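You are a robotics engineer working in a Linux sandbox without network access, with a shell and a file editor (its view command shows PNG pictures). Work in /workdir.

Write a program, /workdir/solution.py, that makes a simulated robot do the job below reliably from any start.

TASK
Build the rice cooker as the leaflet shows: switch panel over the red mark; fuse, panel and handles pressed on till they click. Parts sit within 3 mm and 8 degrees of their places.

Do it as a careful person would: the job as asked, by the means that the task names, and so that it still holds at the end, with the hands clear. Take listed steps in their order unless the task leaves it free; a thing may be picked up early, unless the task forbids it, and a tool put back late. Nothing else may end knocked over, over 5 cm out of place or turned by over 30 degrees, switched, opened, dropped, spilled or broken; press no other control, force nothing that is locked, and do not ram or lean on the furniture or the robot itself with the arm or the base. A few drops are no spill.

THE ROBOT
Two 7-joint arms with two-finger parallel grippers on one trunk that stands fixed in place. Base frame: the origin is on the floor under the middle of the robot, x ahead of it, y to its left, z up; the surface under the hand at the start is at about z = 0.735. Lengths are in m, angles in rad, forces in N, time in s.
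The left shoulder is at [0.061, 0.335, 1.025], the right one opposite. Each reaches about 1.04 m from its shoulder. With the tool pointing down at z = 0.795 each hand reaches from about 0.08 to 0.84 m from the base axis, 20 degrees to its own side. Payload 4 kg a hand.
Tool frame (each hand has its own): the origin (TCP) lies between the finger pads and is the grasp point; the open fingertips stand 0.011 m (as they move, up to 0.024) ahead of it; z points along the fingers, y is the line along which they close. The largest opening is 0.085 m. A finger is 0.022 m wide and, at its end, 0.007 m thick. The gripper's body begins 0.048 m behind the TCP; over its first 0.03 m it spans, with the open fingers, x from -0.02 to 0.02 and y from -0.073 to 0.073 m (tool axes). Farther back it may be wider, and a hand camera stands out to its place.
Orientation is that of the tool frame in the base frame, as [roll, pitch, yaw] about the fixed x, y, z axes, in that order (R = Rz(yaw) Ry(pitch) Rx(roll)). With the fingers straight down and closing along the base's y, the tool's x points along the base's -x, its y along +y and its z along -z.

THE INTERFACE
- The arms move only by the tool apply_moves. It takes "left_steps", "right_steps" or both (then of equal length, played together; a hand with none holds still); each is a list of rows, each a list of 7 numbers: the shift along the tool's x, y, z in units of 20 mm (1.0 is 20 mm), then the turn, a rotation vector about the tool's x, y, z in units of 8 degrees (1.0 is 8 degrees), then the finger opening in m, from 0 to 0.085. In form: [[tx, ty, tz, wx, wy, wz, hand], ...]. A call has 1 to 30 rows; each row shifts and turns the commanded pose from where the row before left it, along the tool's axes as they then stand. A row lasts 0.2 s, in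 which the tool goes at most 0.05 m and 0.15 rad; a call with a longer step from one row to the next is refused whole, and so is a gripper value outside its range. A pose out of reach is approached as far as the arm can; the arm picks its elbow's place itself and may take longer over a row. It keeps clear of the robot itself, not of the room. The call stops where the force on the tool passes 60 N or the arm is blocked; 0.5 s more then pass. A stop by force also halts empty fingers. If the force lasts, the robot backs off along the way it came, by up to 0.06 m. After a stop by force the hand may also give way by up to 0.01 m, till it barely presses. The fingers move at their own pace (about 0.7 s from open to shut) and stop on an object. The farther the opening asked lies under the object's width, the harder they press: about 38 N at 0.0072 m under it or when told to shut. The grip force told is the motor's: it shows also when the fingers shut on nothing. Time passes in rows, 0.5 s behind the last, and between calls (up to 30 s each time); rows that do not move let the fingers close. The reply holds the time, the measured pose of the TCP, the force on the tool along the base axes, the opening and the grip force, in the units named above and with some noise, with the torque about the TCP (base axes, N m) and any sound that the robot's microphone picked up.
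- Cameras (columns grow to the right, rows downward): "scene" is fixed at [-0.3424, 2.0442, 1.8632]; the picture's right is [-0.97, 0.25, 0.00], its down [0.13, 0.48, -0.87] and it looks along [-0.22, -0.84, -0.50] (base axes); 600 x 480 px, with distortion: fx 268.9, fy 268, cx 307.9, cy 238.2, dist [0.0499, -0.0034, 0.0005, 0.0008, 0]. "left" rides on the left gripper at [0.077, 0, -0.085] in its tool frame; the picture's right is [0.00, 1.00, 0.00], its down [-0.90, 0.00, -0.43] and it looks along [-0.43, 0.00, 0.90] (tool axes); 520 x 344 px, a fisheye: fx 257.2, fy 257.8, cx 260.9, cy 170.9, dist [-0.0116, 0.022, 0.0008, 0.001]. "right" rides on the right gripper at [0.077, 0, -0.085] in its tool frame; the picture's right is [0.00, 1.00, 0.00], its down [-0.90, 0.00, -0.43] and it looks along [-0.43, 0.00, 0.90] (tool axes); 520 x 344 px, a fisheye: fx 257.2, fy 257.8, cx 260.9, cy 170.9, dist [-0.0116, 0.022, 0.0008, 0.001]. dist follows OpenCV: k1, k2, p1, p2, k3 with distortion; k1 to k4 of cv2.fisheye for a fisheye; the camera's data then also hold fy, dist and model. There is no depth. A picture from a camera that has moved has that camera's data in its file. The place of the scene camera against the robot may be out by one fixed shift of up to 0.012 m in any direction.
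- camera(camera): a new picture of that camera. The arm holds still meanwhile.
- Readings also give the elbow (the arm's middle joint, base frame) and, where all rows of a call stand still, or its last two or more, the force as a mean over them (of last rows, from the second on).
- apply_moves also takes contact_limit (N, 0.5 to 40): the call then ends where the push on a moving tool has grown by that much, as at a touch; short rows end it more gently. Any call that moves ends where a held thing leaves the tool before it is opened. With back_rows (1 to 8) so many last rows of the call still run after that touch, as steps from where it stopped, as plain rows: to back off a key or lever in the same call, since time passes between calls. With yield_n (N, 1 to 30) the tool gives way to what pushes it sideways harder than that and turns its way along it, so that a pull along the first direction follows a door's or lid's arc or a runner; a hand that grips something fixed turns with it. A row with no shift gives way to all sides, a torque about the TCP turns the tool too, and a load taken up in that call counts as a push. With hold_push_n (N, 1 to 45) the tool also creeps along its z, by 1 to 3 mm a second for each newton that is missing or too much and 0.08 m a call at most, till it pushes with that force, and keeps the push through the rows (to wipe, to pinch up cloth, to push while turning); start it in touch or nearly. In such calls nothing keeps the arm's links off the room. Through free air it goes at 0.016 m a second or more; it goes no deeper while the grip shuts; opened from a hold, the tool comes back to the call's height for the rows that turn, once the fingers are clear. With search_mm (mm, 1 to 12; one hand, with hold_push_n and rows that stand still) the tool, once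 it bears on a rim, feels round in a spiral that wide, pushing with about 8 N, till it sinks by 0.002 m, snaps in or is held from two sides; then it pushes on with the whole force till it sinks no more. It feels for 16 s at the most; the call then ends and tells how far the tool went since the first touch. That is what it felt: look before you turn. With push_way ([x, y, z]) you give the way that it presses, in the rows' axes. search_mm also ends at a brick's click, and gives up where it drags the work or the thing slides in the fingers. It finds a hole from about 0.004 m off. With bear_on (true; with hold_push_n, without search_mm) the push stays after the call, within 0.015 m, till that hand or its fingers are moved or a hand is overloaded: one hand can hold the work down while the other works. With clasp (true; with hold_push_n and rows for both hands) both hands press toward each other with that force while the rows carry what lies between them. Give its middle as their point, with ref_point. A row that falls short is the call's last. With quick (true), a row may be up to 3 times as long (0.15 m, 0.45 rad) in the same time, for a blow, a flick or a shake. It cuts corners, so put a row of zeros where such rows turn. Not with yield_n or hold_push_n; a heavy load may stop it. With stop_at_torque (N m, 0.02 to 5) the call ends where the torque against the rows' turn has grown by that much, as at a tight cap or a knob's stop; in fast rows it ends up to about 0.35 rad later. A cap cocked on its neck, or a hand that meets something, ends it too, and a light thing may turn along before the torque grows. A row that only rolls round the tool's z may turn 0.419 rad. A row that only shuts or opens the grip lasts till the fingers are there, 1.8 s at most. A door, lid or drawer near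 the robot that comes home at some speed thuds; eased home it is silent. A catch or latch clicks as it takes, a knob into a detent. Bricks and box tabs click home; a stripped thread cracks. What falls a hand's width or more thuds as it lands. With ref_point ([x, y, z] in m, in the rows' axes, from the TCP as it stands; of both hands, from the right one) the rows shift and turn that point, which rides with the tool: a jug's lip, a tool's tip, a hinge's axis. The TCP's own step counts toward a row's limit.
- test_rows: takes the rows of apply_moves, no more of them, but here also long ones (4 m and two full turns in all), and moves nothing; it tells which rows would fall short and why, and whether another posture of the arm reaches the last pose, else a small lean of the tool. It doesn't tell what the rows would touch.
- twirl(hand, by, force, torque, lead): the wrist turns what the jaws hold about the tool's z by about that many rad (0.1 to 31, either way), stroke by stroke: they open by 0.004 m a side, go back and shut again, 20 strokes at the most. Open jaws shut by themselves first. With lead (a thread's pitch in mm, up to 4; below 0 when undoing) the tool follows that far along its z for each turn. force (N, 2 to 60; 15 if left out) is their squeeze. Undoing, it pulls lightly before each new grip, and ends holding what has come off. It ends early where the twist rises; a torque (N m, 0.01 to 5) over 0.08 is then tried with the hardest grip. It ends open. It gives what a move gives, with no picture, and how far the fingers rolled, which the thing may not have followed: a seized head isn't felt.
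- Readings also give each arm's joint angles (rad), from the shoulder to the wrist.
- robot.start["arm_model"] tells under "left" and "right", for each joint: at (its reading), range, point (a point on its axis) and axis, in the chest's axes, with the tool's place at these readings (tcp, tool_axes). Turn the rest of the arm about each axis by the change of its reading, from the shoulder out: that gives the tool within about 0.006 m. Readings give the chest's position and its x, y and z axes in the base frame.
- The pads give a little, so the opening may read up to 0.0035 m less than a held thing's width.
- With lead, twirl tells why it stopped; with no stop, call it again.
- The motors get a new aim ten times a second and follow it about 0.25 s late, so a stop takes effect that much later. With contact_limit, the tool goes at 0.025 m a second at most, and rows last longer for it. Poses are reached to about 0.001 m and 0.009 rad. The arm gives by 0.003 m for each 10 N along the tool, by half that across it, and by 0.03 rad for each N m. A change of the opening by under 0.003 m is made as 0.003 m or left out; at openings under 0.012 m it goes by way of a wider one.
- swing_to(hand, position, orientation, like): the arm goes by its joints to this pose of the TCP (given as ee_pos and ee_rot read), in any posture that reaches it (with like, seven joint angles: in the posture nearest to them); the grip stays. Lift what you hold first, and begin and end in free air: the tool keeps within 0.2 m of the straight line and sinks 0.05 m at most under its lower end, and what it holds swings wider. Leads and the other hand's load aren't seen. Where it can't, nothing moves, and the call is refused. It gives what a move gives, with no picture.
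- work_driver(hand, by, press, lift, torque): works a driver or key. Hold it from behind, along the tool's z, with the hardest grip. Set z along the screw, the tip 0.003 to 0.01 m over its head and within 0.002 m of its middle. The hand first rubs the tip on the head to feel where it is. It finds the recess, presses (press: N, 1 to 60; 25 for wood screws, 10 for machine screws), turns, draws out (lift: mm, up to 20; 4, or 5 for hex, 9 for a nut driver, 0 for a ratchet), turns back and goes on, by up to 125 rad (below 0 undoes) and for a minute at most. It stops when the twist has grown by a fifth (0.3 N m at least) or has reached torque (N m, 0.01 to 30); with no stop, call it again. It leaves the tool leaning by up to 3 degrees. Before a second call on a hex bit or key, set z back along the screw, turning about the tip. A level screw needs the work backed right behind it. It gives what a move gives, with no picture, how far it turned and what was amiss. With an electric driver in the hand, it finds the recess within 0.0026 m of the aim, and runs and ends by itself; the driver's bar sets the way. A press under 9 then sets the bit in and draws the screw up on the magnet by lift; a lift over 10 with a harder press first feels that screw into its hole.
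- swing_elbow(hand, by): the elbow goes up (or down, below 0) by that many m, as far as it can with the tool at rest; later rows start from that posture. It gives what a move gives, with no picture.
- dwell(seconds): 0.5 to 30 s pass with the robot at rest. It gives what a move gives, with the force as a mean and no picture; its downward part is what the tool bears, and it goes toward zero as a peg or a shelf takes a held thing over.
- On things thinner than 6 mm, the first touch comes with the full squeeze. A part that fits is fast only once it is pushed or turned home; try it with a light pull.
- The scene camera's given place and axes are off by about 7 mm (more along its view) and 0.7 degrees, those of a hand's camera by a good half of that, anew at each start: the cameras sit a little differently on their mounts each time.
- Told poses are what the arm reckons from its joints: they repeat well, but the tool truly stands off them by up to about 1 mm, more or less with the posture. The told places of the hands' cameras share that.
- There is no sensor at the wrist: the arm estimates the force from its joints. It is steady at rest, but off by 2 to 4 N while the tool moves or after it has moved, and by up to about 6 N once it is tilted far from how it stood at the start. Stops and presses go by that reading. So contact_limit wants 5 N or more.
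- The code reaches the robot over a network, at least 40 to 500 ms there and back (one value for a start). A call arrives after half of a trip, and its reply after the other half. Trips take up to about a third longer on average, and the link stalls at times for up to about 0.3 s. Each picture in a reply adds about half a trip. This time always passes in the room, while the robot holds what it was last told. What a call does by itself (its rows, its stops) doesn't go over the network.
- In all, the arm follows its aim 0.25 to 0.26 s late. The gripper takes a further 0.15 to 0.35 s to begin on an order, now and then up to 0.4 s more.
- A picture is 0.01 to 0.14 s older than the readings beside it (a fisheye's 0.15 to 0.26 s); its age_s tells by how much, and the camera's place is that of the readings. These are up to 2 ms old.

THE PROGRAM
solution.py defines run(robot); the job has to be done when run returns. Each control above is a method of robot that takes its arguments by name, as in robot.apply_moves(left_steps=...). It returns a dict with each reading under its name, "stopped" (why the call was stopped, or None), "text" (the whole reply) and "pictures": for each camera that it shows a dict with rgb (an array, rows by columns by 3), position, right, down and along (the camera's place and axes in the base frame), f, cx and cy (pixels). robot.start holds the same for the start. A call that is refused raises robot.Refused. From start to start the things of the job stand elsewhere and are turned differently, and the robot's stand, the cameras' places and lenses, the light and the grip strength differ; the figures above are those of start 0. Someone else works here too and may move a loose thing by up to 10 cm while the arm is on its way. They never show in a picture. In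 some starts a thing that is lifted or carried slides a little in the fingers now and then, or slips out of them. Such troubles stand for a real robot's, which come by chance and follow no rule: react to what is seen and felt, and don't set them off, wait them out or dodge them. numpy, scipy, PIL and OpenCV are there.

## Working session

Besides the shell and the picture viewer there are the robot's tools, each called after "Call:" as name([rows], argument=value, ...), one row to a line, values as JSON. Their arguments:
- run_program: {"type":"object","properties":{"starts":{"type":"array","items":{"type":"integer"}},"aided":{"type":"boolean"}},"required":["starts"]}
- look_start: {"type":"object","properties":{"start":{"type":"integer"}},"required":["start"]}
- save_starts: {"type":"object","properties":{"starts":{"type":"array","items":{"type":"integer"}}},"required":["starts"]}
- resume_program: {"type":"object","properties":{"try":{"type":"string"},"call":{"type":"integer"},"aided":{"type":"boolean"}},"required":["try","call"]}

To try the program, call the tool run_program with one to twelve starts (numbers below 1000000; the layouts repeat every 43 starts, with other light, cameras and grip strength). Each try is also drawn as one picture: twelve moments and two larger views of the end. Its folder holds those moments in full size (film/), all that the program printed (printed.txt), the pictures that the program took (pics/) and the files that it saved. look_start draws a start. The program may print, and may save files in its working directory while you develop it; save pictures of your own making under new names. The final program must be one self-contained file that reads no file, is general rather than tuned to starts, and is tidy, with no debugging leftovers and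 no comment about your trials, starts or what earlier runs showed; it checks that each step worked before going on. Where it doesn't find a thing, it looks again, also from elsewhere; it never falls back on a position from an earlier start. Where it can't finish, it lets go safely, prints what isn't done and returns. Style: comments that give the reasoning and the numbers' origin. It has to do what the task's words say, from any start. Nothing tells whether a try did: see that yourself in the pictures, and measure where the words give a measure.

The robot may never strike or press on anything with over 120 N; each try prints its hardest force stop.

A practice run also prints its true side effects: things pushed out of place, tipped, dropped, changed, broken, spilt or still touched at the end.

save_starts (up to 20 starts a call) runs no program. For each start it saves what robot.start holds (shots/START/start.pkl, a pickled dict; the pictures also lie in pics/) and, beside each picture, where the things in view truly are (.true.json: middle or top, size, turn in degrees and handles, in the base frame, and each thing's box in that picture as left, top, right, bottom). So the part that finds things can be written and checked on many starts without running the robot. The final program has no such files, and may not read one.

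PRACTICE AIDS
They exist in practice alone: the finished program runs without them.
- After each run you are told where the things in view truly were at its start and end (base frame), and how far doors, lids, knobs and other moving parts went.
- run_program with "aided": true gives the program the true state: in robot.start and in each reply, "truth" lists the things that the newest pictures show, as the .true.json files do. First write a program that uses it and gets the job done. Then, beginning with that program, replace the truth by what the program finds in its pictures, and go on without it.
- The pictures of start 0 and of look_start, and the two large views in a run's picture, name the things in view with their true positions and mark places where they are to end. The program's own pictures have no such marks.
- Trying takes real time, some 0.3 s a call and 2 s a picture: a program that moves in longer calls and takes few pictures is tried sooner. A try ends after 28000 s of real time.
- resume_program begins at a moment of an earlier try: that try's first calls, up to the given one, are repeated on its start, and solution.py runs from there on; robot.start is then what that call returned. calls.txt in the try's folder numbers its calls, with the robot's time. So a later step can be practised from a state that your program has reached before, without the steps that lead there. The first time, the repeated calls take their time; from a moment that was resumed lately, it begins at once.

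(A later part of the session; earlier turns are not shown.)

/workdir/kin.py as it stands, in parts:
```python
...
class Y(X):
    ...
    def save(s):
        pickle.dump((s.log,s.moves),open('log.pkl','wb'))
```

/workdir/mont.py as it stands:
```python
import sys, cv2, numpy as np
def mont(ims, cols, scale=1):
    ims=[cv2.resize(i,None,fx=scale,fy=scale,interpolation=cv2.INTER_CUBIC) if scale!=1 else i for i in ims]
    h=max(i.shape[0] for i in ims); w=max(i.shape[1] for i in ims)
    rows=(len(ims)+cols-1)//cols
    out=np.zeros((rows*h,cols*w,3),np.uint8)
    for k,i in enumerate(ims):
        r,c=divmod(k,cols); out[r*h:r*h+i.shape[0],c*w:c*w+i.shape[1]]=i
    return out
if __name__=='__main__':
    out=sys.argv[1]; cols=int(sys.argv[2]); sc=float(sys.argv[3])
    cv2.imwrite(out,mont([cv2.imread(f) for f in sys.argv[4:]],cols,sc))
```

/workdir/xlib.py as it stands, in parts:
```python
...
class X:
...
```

```bash
cd /workdir; cut -c1-170 runs/005_start0/printed.txt | head -32; python3 - <<'E'
import cv2,pickle,numpy as np
from mont import mont
log,mv=pickle.load(open('runs/005_start0/log.pkl','rb'))
ims=[]
for i,(n,c,p,l,t) in enumerate(log):
    print(i,n,end='; ')
    if n in('post','spring','sensor','fuse','panel','arm','handle'):
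        im=p['rgb'][171-75:171+75,260-90:260+90,::-1]
        ims.append(cv2.resize(im,None,fx=2.6,fy=2.6,interpolation=cv2.INTER_CUBIC)[::-1,::-1])
cv2.imwrite('v/a.png',mont(ims,4))
ims=[p['rgb'][::-1,::-1,::-1] for n,c,p,l,t in log if n in('lid','pot','plate','shell')]
cv2.imwrite('v/b.png',mont(ims,3,1.3))
E
```

```text
go l [0.35 0.4  1.02] err [-0.7 -0.4 -1.9] 0.15 q [ 0.14  0.    0.39  1.95  0.    1.18 -2.38] pred [ 0.19  0.43 -2.37] F [-0.5, -1.2, -1.1] 
go r [ 0.55 -0.15  0.95] err [ 0.4 -1.6  0.5] 0.15 q [ 0.76  0.65  0.73  1.39 -0.44  1.27 -2.79] pred [ 0.77  0.74 -2.79] F [-1.5, 0.6, -0.8] 
go r [ 0.615 -0.101  0.841] err [0.2 2.  0.9] 0.26 q [ 0.7   0.93  0.65  1.2  -0.56  1.18 -2.83] pred [ 0.7   0.66 -2.83] F [-0.6, -2.3, 0.5] 
go r [ 0.599 -0.107  0.818] err [-0.6 -0.1 -1.5] 0.46 q [ 0.84  0.8   0.71  1.73 -0.97  0.6  -2.39] pred [ 0.73  0.52 -2.55] F [0.5, 0.3, -0.1] 
go r [ 0.616 -0.116  0.82 ] err [ 0.5 -0.2  0.7] 0.49 q [ 0.55  0.83  0.5   1.49 -0.76  0.87 -1.74] pred [ 0.55  0.5  -1.73] F [-0.3, -0.6, -0.8] 
go r [ 0.626 -0.102  0.832] err [-0.3  0.3 -0.9] 0.11 q [ 0.6   0.93  0.46  1.16 -0.4   1.14 -1.35] pred [ 0.6   0.47 -1.35] F [0.1, -1.3, 0.5] 
go r [ 0.613 -0.067  0.825] err [ 0.3 -0.8  1.1] 0.24 q [ 0.92  1.08  0.68  1.04 -0.17  1.23 -1.69] pred [ 0.93  0.69 -1.69] F [-0.2, -0.3, 1.3] 
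go r [ 0.62  -0.098  0.832] err [-0.   0.6  0.1] 0.43 q [ 0.51  0.84  0.18  1.3  -0.12  0.92 -0.31] pred [ 0.5   0.17 -0.33] F [-1.7, -1.7, 0.0] 
go r [ 0.616 -0.106  0.831] err [-0.3 -0.6 -0.6] 0.38 q [ 0.28  0.79 -0.1   1.43  0.    0.77  0.43] pred [ 0.28 -0.1   0.44] F [-0.8, -0.7, 0.4] 
go r [ 0.624 -0.131  0.855] err [ 0.4  0.2 -0.3] 0.22 q [-0.18  0.91 -0.58  1.33  0.01  0.9   1.39] pred [-0.18 -0.57  1.39] F [0.4, -1.8, -1.3] 
go r [ 0.55 -0.2   0.9 ] err [-0.3  0.1  0.1] 0.36 q [ 0.46  0.61  0.34  1.52 -0.22  1.05 -1.12] pred [ 0.47  0.35 -1.12] F [-0.3, -0.1, -0.5] 
go r [ 0.501 -0.209  0.786] err [ 0.7 -0.8 -0.4] 0.23 q [ 0.97  0.81  0.62  1.89  0.03  0.54 -1.59] pred [ 0.96  0.61 -1.6 ] F [-1.6, -0.1, -0.3] 
go r [ 0.509 -0.223  0.787] err [-0.9  0.6  0.5] 0.44 q [ 0.36  0.7   0.19  1.8  -0.19  0.66 -1.1 ] pred [ 0.35  0.18 -1.11] F [-0.6, -1.6, 0.4] 
go r [ 0.519 -0.237  0.791] err [0.7 0.6 0. ] 0.5 q [ 0.18  0.61  0.1   2.1  -1.04  0.23 -1.72] pred [ 0.16  0.07 -1.74] F [-0.8, -0.9, 0.3] 
go r [ 0.653 -0.223  0.786] err [-0.9  0.7 -0.4] 0.47 q [ 0.35  0.83  0.38  1.64 -0.85  0.55 -2.04] pred [ 0.34  0.37 -2.02] F [-1.1, -2.1, 0.2] 
go r [ 0.676 -0.209  0.784] err [ 0.4 -0.9  0.6] 0.66 q [ 0.3   1.4   0.56  0.26 -0.43  1.84 -2.77] pred [ 0.29  0.64 -2.78] F [-1.5, -1.0, 1.4] 
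go r [ 0.764 -0.185  0.794] err [-0.2 -0.3 -0.6] 0.53 q [ 0.28  1.31  0.5   0.39 -0.49  1.49 -2.71] pred [ 0.29  0.51 -2.71] F [-1.5, -1.6, -1.0] 
go r [ 0.752 -0.192  0.788] err [0.7 0.4 0.6] 0.4 q [ 0.32  0.97  0.38  1.32 -0.84  0.63 -2.14] pred [ 0.26  0.27 -2.22] F [1.0, -1.3, 0.0] 
go r [ 0.753 -0.069  0.793] err [ 0.5 -1.5 -0.6] 0.57 q [ 0.5   1.14  0.52  0.86 -0.66  1.03 -2.47] pred [ 0.5   0.52 -2.46] F [0.2, -1.9, 0.8] 
go r [ 0.75  -0.078  0.792] err [-0.   1.2  0.2] 0.68 q [ 0.29  1.11  0.24  0.93 -0.72  0.99 -1.75] pred [ 0.29  0.25 -1.76] F [0.3, 0.0, 0.5] 
go r [ 0.5 -0.1  0.9] err [-0.1 -0.4  0.1] 0.09 q [ 0.87  0.64  0.64  1.57 -0.41  1.07 -2.57] pred [ 0.87  0.64 -2.57] F [-0.3, -1.3, 1.3] 
go r [ 0.488 -0.06   0.794] err [0.5 0.1 0.8] 0.19 q [ 0.84  0.79  0.47  1.64 -0.46  0.82 -2.27] pred [ 0.84  0.47 -2.27] F [0.0, -2.3, -1.3] 
go r [ 0.488 -0.086  0.801] err [-1.1 -0.5 -1.2] 0.13 q [ 0.21  0.77 -0.07  1.71 -0.55  0.78 -1.06] pred [ 0.21 -0.07 -1.07] F [1.5, -0.6, 0.1] 
go r [ 0.498 -0.077  0.801] err [ 0.1  0.2 -0. ] 0.3 q [ 0.28  0.95 -0.13  1.28 -0.21  1.23 -0.7 ] pred [ 0.27 -0.13 -0.7 ] F [-1.1, -3.1, -0.4] 
go r [ 0.38  -0.158  0.79 ] err [ 0.5 -0.1 -0.5] 0.61 q [ 0.49  0.56  0.02  2.12 -0.06  0.47 -0.85] pred [ 0.51  0.03 -0.87] F [0.4, -1.1, 0.6] 
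go r [ 0.38  -0.132  0.779] err [ 0.3  0.1 -0.3] 0.47 q [ 1.31  0.82  0.66  1.96 -0.09  0.68 -1.93] pred [ 1.3   0.65 -1.93] F [-1.5, -1.4, 0.6] 
go r [ 0.394 -0.172  0.79 ] err [-0.2  0.2  0.4] 0.53 q [-0.    0.66 -0.14  2.08 -0.59  0.61 -0.82] pred [-0.03 -0.17 -0.82] F [0.5, -0.8, 0.2] 
go r [ 0.376 -0.082  0.795] err [-0.1 -0.5 -0.8] 0.18 q [ 0.2   0.65 -0.19  2.07 -0.67  0.53 -0.97] pred [ 0.2  -0.19 -0.98] F [0.3, -3.9, 0.6] 
go r [ 0.364 -0.049  0.789] err [ 0.  -0.2  1.6] 0.57 q [ 1.25  0.74  0.51  1.85 -0.15  0.75 -1.94] pred [ 1.25  0.5  -1.95] F [-1.0, -1.9, 0.6] 
go r [ 0.45 -0.2   0.95] err [0.2 1.6 0.2] 0.48 q [ 0.95  0.43  0.88  1.79 -0.36  1.09 -2.38] pred [ 0.94  0.88 -2.38] F [0.3, -1.8, -0.1] 
go r [ 0.464 -0.35   0.9  ] err [-0.4 -0.4  0.3] 0.26 q [ 0.66  0.49  0.72  1.89 -0.06  0.87 -1.54] pred [ 0.67  0.73 -1.53] F [-2.3, -0.4, 0.4] 
go r [ 0.496 -0.413  0.852] err [-5.2 29.5 14. ] 13.22 q [ 0.01  0.62  0.35  1.66 -0.35  1.09 -0.6 ] pred [-0.21  0.27 -0.4 ] F [0.0, -0.4, -0.1] stopped in row 9 (right 
0 base; 1 base; 2 base; 3 base; 4 base; 5 base; 6 base; 7 base; 8 post; 9 post; 10 post; 11 spring; 12 spring; 13 sensor; 14 sensor; 15 fuse; 16 fuse; 17 panel; 18 panel; 19 panel; 20 arm; 21 arm; 22 arm; 23 handle; 24 handle; 25 lid; 26 lid; 27 pot; 28 pot; 29 plate; 30 plate; 31 plate; 32 shell; 33 shell; 34 shell; 35 shell; 
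```

View /workdir/v/a.png

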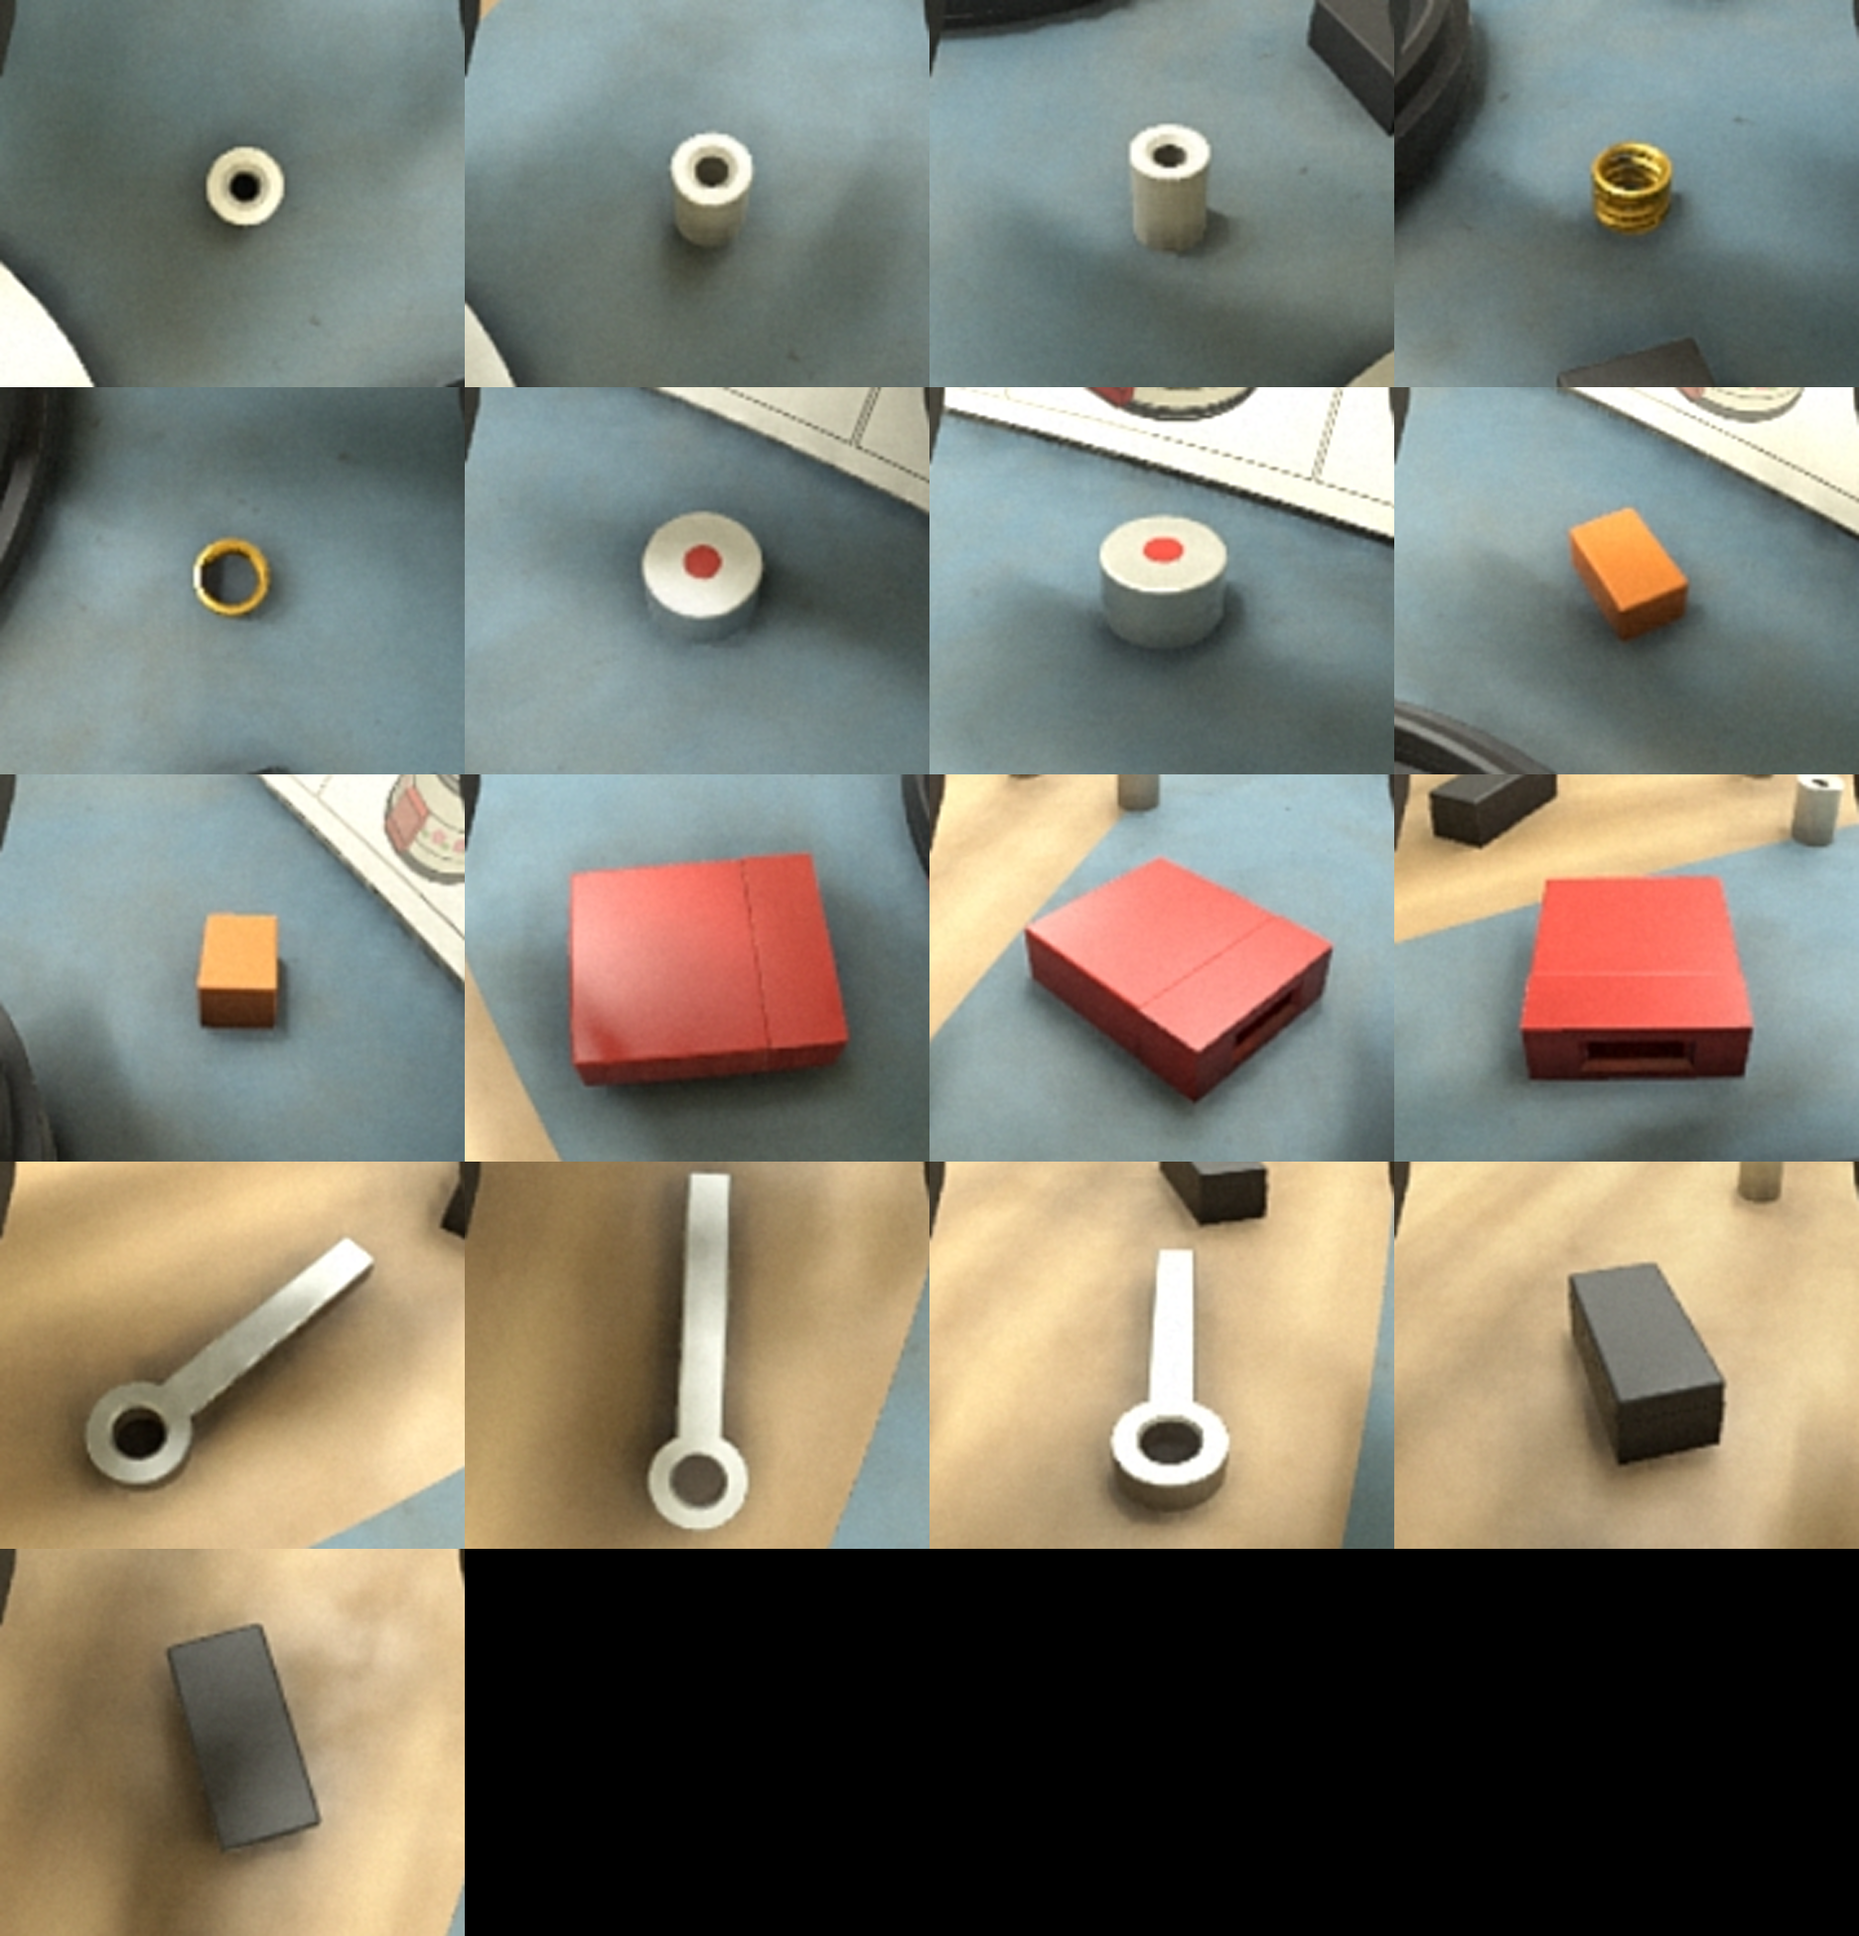

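View /workdir/v/b.png

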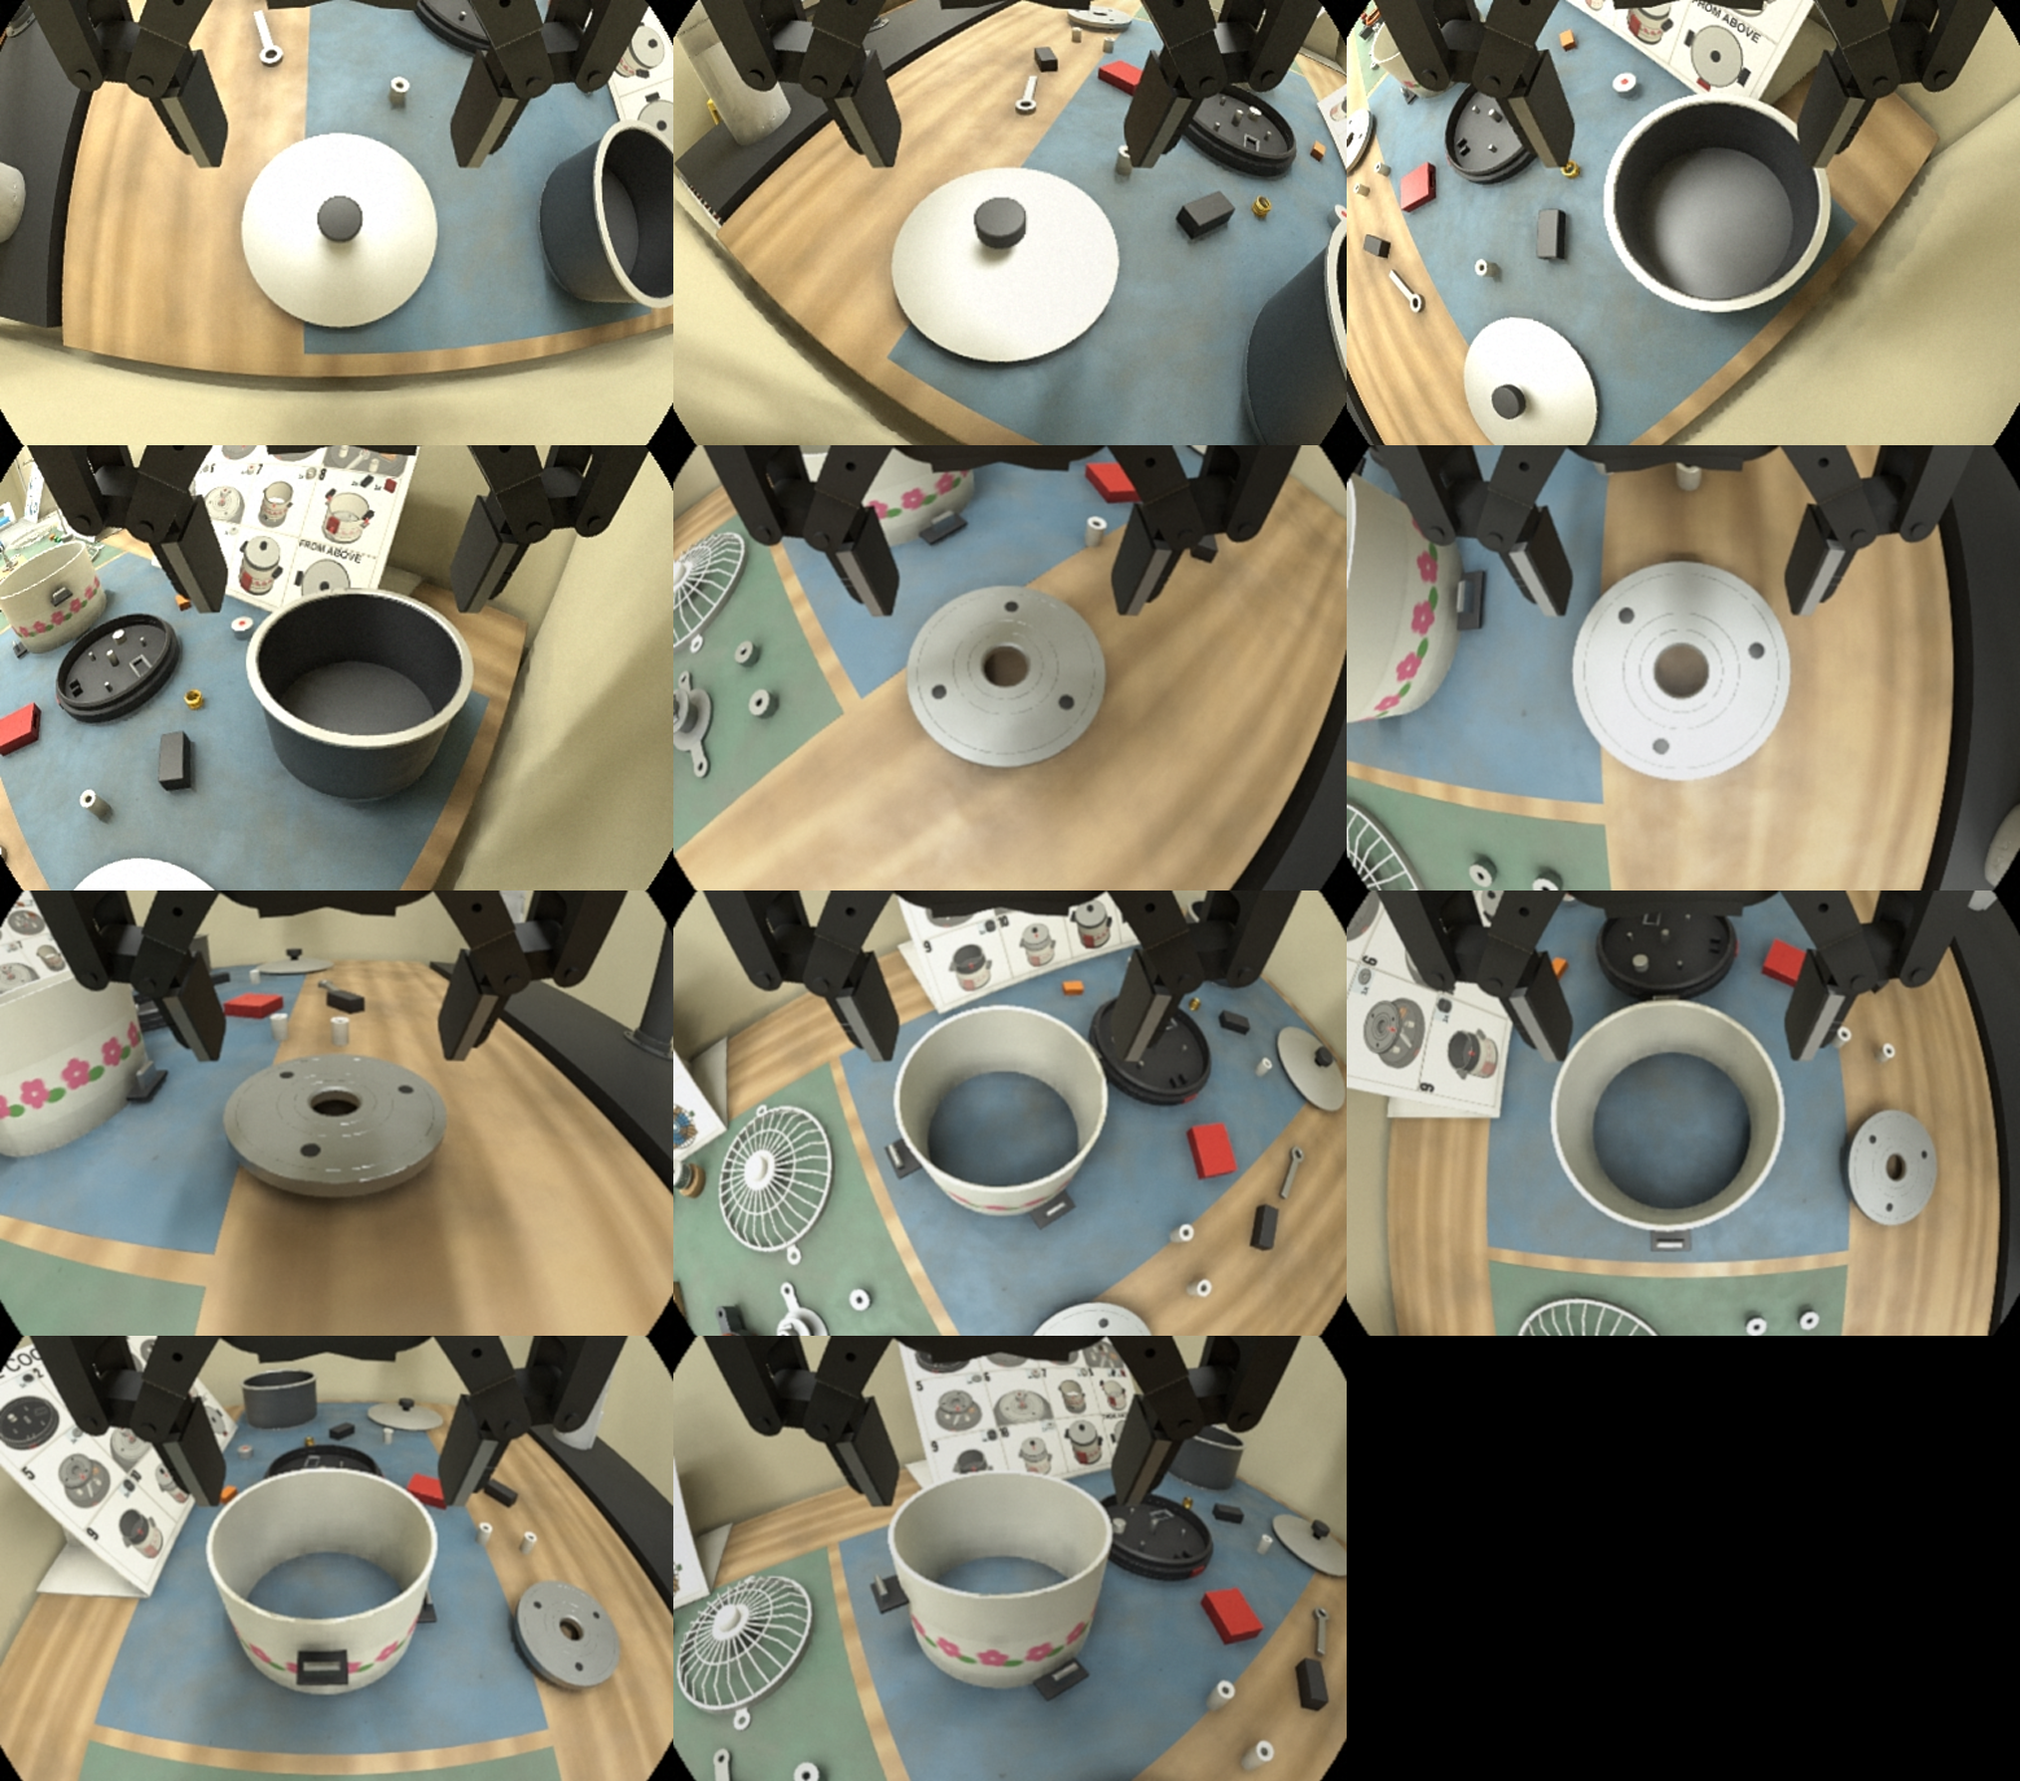

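```bash
cd /workdir; cat > meas.py <<'E'
import numpy as np, cv2, pickle
from scipy.spatial.transform import Rotation as Rot
from scipy.optimize import least_squares
from scipy.ndimage import map_coordinates
from mont import mont
D=np.radians
def Rz(a): return Rot.from_euler('z', a).as_matrix()
class Pic:
    def __init__(s,p,fix=np.zeros(6)):
        s.p=p; s.rgb=p['rgb']; s.c0=np.array(p['position']); s.R0=Rot.from_matrix(np.array([p['right'],p['down'],p['along']]).T).as_matrix()
        s.fix=fix
        s.f=cv2.GaussianBlur(np.sqrt(s.rgb.astype(np.float32)/255+0.01),(0,0),0.6)
    def pose(s,fix=None):
        fix=s.fix if fix is None else fix
        return s.c0+s.R0@fix[:3], s.R0@Rot.from_rotvec(fix[3:]).as_matrix()
    def proj(s,P,fix=None):
        c,R=s.pose(fix); X=(np.asarray(P)-c)@R
        r=np.hypot(X[...,0],X[...,1])+1e-12; th=np.arctan2(r,X[...,2]); k=s.p['dist']
        td=th*(1+k[0]*th**2+k[1]*th**4+k[2]*th**6+k[3]*th**8)
        return np.stack([s.p['f']*td*X[...,0]/r+s.p['cx'],s.p['fy']*td*X[...,1]/r+s.p['cy']],-1)
    def ray(s,uv):
        uv=np.asarray(uv,float);x=(uv[...,0]-s.p['cx'])/s.p['f'];y=(uv[...,1]-s.p['cy'])/s.p['fy'];td=np.hypot(x,y)+1e-12;th=td.copy();k=s.p['dist']
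        for _ in range(8): th=td/(1+k[0]*th**2+k[1]*th**4+k[2]*th**6+k[3]*th**8)
        return np.stack([np.sin(th)*x/td,np.sin(th)*y/td,np.cos(th)],-1)@s.pose()[1].T
    def hit(s,uv,z):
        c=s.pose()[0];d=s.ray(uv);return c+d*((z-c[2])/d[...,2])[...,None]
    def plane(s,o,ex,ey,w,h,res):
        u,v=np.meshgrid((np.arange(w)-w/2)*res,(np.arange(h)-h/2)*res)
        uv=s.proj(np.array(o)+u[...,None]*np.array(ex)+v[...,None]*np.array(ey)).astype(np.float32)
        return cv2.remap(s.rgb,uv[...,0],uv[...,1],cv2.INTER_CUBIC)[:,:,::-1].copy()
def circ(r,z,c=(0,0),n=None):
    n=n or int(np.clip(r*2*np.pi/0.002,16,120));a=np.arange(n)*2*np.pi/n
    return np.c_[c[0]+r*np.cos(a),c[1]+r*np.sin(a),np.full(n,z)],np.c_[-np.sin(a),np.cos(a),0*a]
def seg(a,b,n=8):
    a=np.array(a,float);b=np.array(b,float);u=(np.arange(n)+.5)/n
    return a+u[:,None]*(b-a),np.tile((b-a)/np.linalg.norm(b-a),(n,1))
def rect(c,a,b,z,n=8):
    C=[(c[0]-a/2,c[1]-b/2,z),(c[0]+a/2,c[1]-b/2,z),(c[0]+a/2,c[1]+b/2,z),(c[0]-a/2,c[1]+b/2,z)]
    L=[seg(C[i],C[(i+1)%4],n) for i in range(4)]
    return np.vstack([l[0] for l in L]),np.vstack([l[1] for l in L])
def search(pic,P,T,rng,pol=0,thr=0.01):
    uv=pic.proj(P);t=pic.proj(P+T*1e-4)-uv;t/=np.linalg.norm(t,axis=1)[:,None]+1e-12;n=np.c_[t[:,1],-t[:,0]]
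    s=np.arange(-rng-.5,rng+.51,.25)
    Q=uv[:,None]+s[None,:,None]*n[:,None]
    V=sum(cv2.remap(pic.f,(Q[...,0]+k*t[:,None,0]).astype(np.float32),(Q[...,1]+k*t[:,None,1]).astype(np.float32),cv2.INTER_CUBIC) for k in(-.7,0,.7))/3
    G=V[:,4:]-V[:,:-4];s=s[2:-2]
    g=np.linalg.norm(G,axis=2) if pol==0 else np.maximum(pol*G.mean(2)*1.7,0)
    i=g.argmax(1);ok=(i>0)&(i<len(s)-1);i=np.clip(i,1,len(s)-2);r=np.arange(len(i))
    a,b,c=g[r,i-1],g[r,i],g[r,i+1]
    off=s[i]+.25*.5*(a-c)/(a-2*b+c-1e-9)
    ok&=(b>thr)&(uv[:,0]>3)&(uv[:,0]<516)&(uv[:,1]>3)&(uv[:,1]<340)
    return uv+off[:,None]*n,n,ok
def draw(pic,Ps,z=3,box=None,gamma=1):
    uv=pic.proj(np.vstack(Ps))
    if box is None:
        x0,y0=np.maximum(uv.min(0)-12,0).astype(int);x1,y1=(uv.max(0)+12).astype(int)
    else: x0,y0,x1,y1=box
    im=(255*(pic.rgb[y0:y1,x0:x1,::-1]/255.)**gamma).astype(np.uint8)
    im=cv2.resize(im,None,fx=z,fy=z,interpolation=cv2.INTER_CUBIC)
    for u,v in uv: cv2.circle(im,(int(((u-x0+.5)*z-.5)*16),int(((v-y0+.5)*z-.5)*16)),12,(0,255,0),-1,cv2.LINE_AA,4)
    return im
E
python3 - <<'E'
from meas import *
for s in range(6):
    d=pickle.load(open(f'shots/{s}/start.pkl','rb'))
    for h in['left','right']:
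        p=d['pictures'][h];R=Rot.from_euler('xyz',d[h+'_ee_rot']).as_matrix()
        print(s,h,np.round(R.T@(p['position']-d[h+'_ee_pos']),4),np.round(R.T@p['along'],3),p['f'],p['cx'],p['cy'],p['dist'])
log,mv=pickle.load(open('runs/005_start0/log.pkl','rb'))
ims=[]
for i in(0,4):
    p=Pic(log[i][2]);R=Rz(D(-98))
    im=p.plane([0.624,-0.098,0.744],R[:,0],-R[:,1],900,900,0.0002)
    ims.append((255*np.clip(im/200.,0,1)**.6).astype(np.uint8))
cv2.imwrite('v/a.png',mont(ims,2))
E
```

```text
0 left [ 0.0763  0.0009 -0.0847] [-0.43  -0.     0.903] 257.2 260.9 170.9 [-0.0116  0.022   0.0008  0.001 ]
0 right [ 0.0768 -0.0001 -0.0844] [-0.43  -0.     0.903] 257.2 260.9 170.9 [-0.0116  0.022   0.0008  0.001 ]
1 left [ 0.0764  0.0009 -0.0844] [-0.431  0.001  0.903] 257.2 260.9 170.9 [-0.0116  0.022   0.0008  0.001 ]
1 right [ 0.0769 -0.     -0.0842] [-0.431  0.001  0.903] 257.2 260.9 170.9 [-0.0116  0.022   0.0008  0.001 ]
2 left [ 0.0776 -0.0008 -0.0843] [-0.432  0.     0.902] 257.2 260.9 170.9 [-0.0116  0.022   0.0008  0.001 ]
2 right [ 0.0768  0.0003 -0.0838] [-0.433  0.     0.902] 257.2 260.9 170.9 [-0.0116  0.022   0.0008  0.001 ]
3 left [ 0.0762  0.0002 -0.0841] [-0.43   0.     0.903] 257.2 260.9 170.9 [-0.0116  0.022   0.0008  0.001 ]
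3 right [ 0.0779 -0.0002 -0.0836] [-0.43   0.     0.903] 257.2 260.9 170.9 [-0.0116  0.022   0.0008  0.001 ]
4 left [ 0.0766  0.0015 -0.0843] [-0.43   0.002  0.903] 257.2 260.9 170.9 [-0.0116  0.022   0.0008  0.001 ]
4 right [ 0.0766 -0.0001 -0.084 ] [-0.431  0.001  0.902] 257.2 260.9 170.9 [-0.0116  0.022   0.0008  0.001 ]
5 left [ 0.0782  0.0004 -0.0845] [-0.429  0.     0.903] 257.2 260.9 170.9 [-0.0116  0.022   0.0008  0.001 ]
5 right [ 0.077   0.0002 -0.0842] [-0.429  0.002  0.903] 257.2 260.9 170.9 [-0.0116  0.022   0.0008  0.001 ]
```

View /workdir/v/a.png

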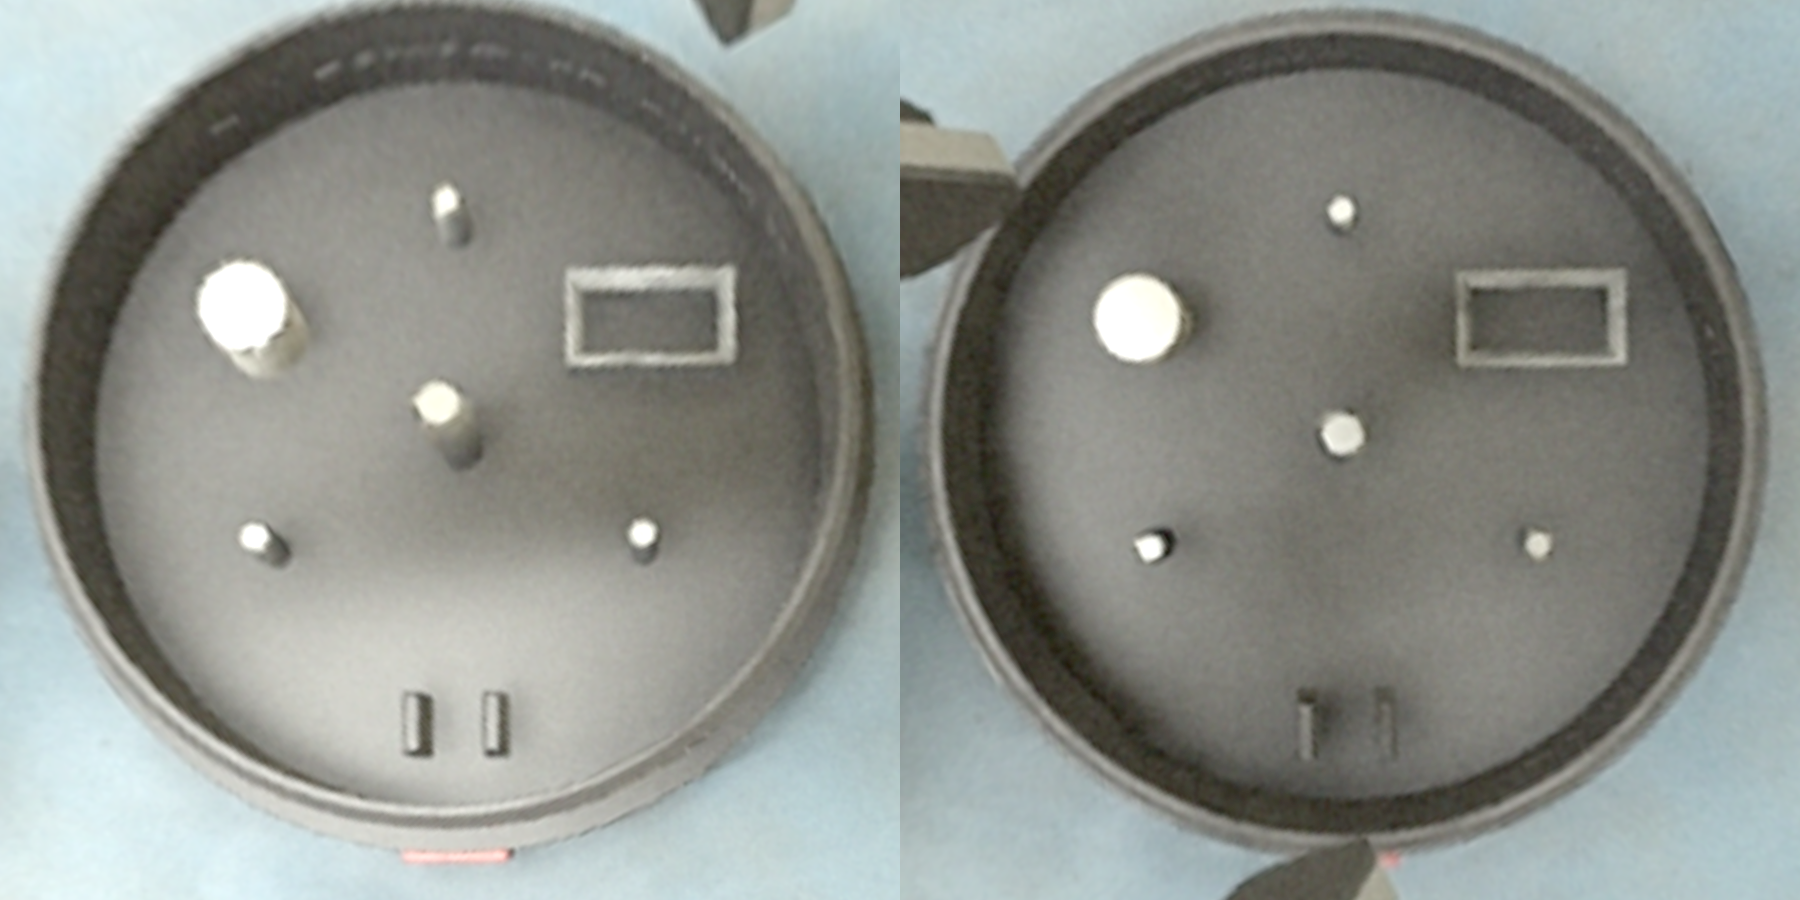

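```bash
cd /workdir; cat > m1.py <<'E'
from meas import *
log,mv=pickle.load(open('runs/005_start0/log.pkl','rb'))
for i in range(0,36,3):
    n,h,p,d,t=log[i];R=Rot.from_euler('xyz',d[h+'_ee_rot']).as_matrix()
    print(i,h,np.round(1000*R.T@(p['position']-d[h+'_ee_pos']),2),np.round(R.T@p['along'],4),np.round(R.T@p['right'],4))
pics=[Pic(log[i][2]) for i in range(8)]
names=dict(x=624,y=-98,yaw=-98,pr=44,pz=16,prad=2.5,cz=24,crad=3.8,tx=-40,ty=24,tz=20,trad=8.3,sx=40,sy=24,sa=33,sb=19,sz=11,f0=0,f1=0,f2=0,f3=0,f4=0,f5=0)
K=list(names);v=np.array([names[k] for k in K],float)
def model(v):
    d=dict(zip(K,v*1e-3))
    L=[circ(d['prad'],d['pz'],(d['pr']*np.cos(a),d['pr']*np.sin(a))) for a in D([90,210,330])]
    L+=[circ(d['crad'],d['cz']),circ(d['trad'],d['tz'],(d['tx'],d['ty']),24),rect((d['sx'],d['sy']),d['sa'],d['sb'],d['sz'])]
    P=np.vstack([l[0] for l in L]);T=np.vstack([l[1] for l in L]);R=Rz(D(v[2]))
    return P@R.T+[d['x'],d['y'],.735],T@R.T,v[-6:]*1e-3
for rng in(7,5,3,3,2,2,1.5,1.5):
    P,T,f=model(v);obs=[]
    for p in pics:
        p.fix=f;obs.append(search(p,P,T,rng,-1,0.03))
    def res(v):
        P,T,f=model(v)
        return np.concatenate([(((p.proj(P,f)-q)*n).sum(1))[ok] for p,(q,n,ok) in zip(pics,obs)]+[v[-6:]*.05])
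    r=least_squares(res,v,loss='cauchy',f_scale=rng/4);v=r.x
    print(np.median(np.abs(r.fun)))
print({k:round(float(a),2) for k,a in zip(K,v)})
P,T,f=model(v)
for p in pics:p.fix=f
cv2.imwrite('v/a.png',mont([draw(p,[P],4,gamma=.6) for p in pics[:6]],3))
np.save('fix_r0.npy',f)
E
python3 m1.py
```

```text
0 right [ 76.93  -0.41 -83.99] [-4.297e-01 -4.000e-04  9.030e-01] [-3.e-04  1.e+00  3.e-04]
3 right [ 7.713e+01 -7.000e-02 -8.420e+01] [-4.296e-01  3.000e-04  9.030e-01] [ 4.e-04  1.e+00 -2.e-04]
6 right [ 76.83   0.58 -84.43] [-0.4306 -0.0018  0.9025] [-0.0017  1.      0.0011]
9 right [ 77.45   0.15 -84.01] [-0.432   0.      0.9019] [-1.4000e-03  1.0001e+00 -8.0000e-04]
12 right [ 7.678e+01 -2.000e-02 -8.436e+01] [-4.308e-01  4.000e-04  9.024e-01] [1.4e-03 1.0e+00 3.0e-04]
15 right [ 76.87   0.82 -84.04] [-0.4337  0.0052  0.901 ] [ 8.000e-04  9.999e-01 -5.300e-03]
18 right [ 76.9   -0.09 -84.21] [-0.4306  0.0013  0.9026] [ 2.0e-04  1.0e+00 -1.3e-03]
21 right [ 77.04   0.2  -84.17] [-4.305e-01 -2.000e-04  9.026e-01] [-0.0026  1.0001 -0.0011]
24 right [ 76.43   0.41 -83.97] [-4.285e-01  2.000e-04  9.035e-01] [0.0026 1.     0.001 ]
27 right [ 76.86  -0.21 -83.95] [-4.305e-01 -1.000e-04  9.025e-01] [0.0016 1.     0.001 ]
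30 left [ 77.91   0.29 -83.8 ] [-4.308e-01  2.000e-04  9.025e-01] [0.0032 1.     0.0013]
33 left [ 77.79  -0.23 -84.26] [-4.303e-01  3.000e-04  9.028e-01] [0.0026 1.     0.001 ]Traceback (most recent call last):
  File "/workdir/m1.py", line 22, in <module>
    r=least_squares(res,v,loss='cauchy',f_scale=rng/4);v=r.x
    return func(*args, **kwargs)
    result = trf(vector_fun.fun, vector_fun.jac, x0, f0, J0, lb, ub, ftol, xtol,
                 gtol, max_nfev, x_scale, loss_function, tr_solver,
                 tr_options.copy(), verbose, callback=callback_wrapped)
    return trf_no_bounds(
        fun, jac, x0, f0, J0, ftol, xtol, gtol, max_nfev, x_scale,
        loss_function, tr_solver, tr_options, verbose, callback=callback)
    f_new = fun(x_new)
    self._update_fun()
    ~~~~~~~~~~~~~~~~^^
    self.f = self.fun_wrapped(xp_copy(self.x))
             ~~~~~~~~~~~~~~~~^^^^^^^^^^^^^^^^^
    return np.atleast_1d(self.fun(x))
                         ~~~~~~~~^^^
    return self.f(x, *self.args, **self.kwargs)
           ~~~~~~^^^^^^^^^^^^^^^^^^^^^^^^^^^^^^
  File "/workdir/m1.py", line 21, in res
    return np.concatenate([(((p.proj(P,f)-q)*n).sum(1))[ok] for p,(q,n,ok) in zip(pics,obs)]+[v[-6:]*.05])
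                              ~~~~~~~~~~~^~
ValueError: operands could not be broadcast together with shapes (126,2) (120,2) 
```

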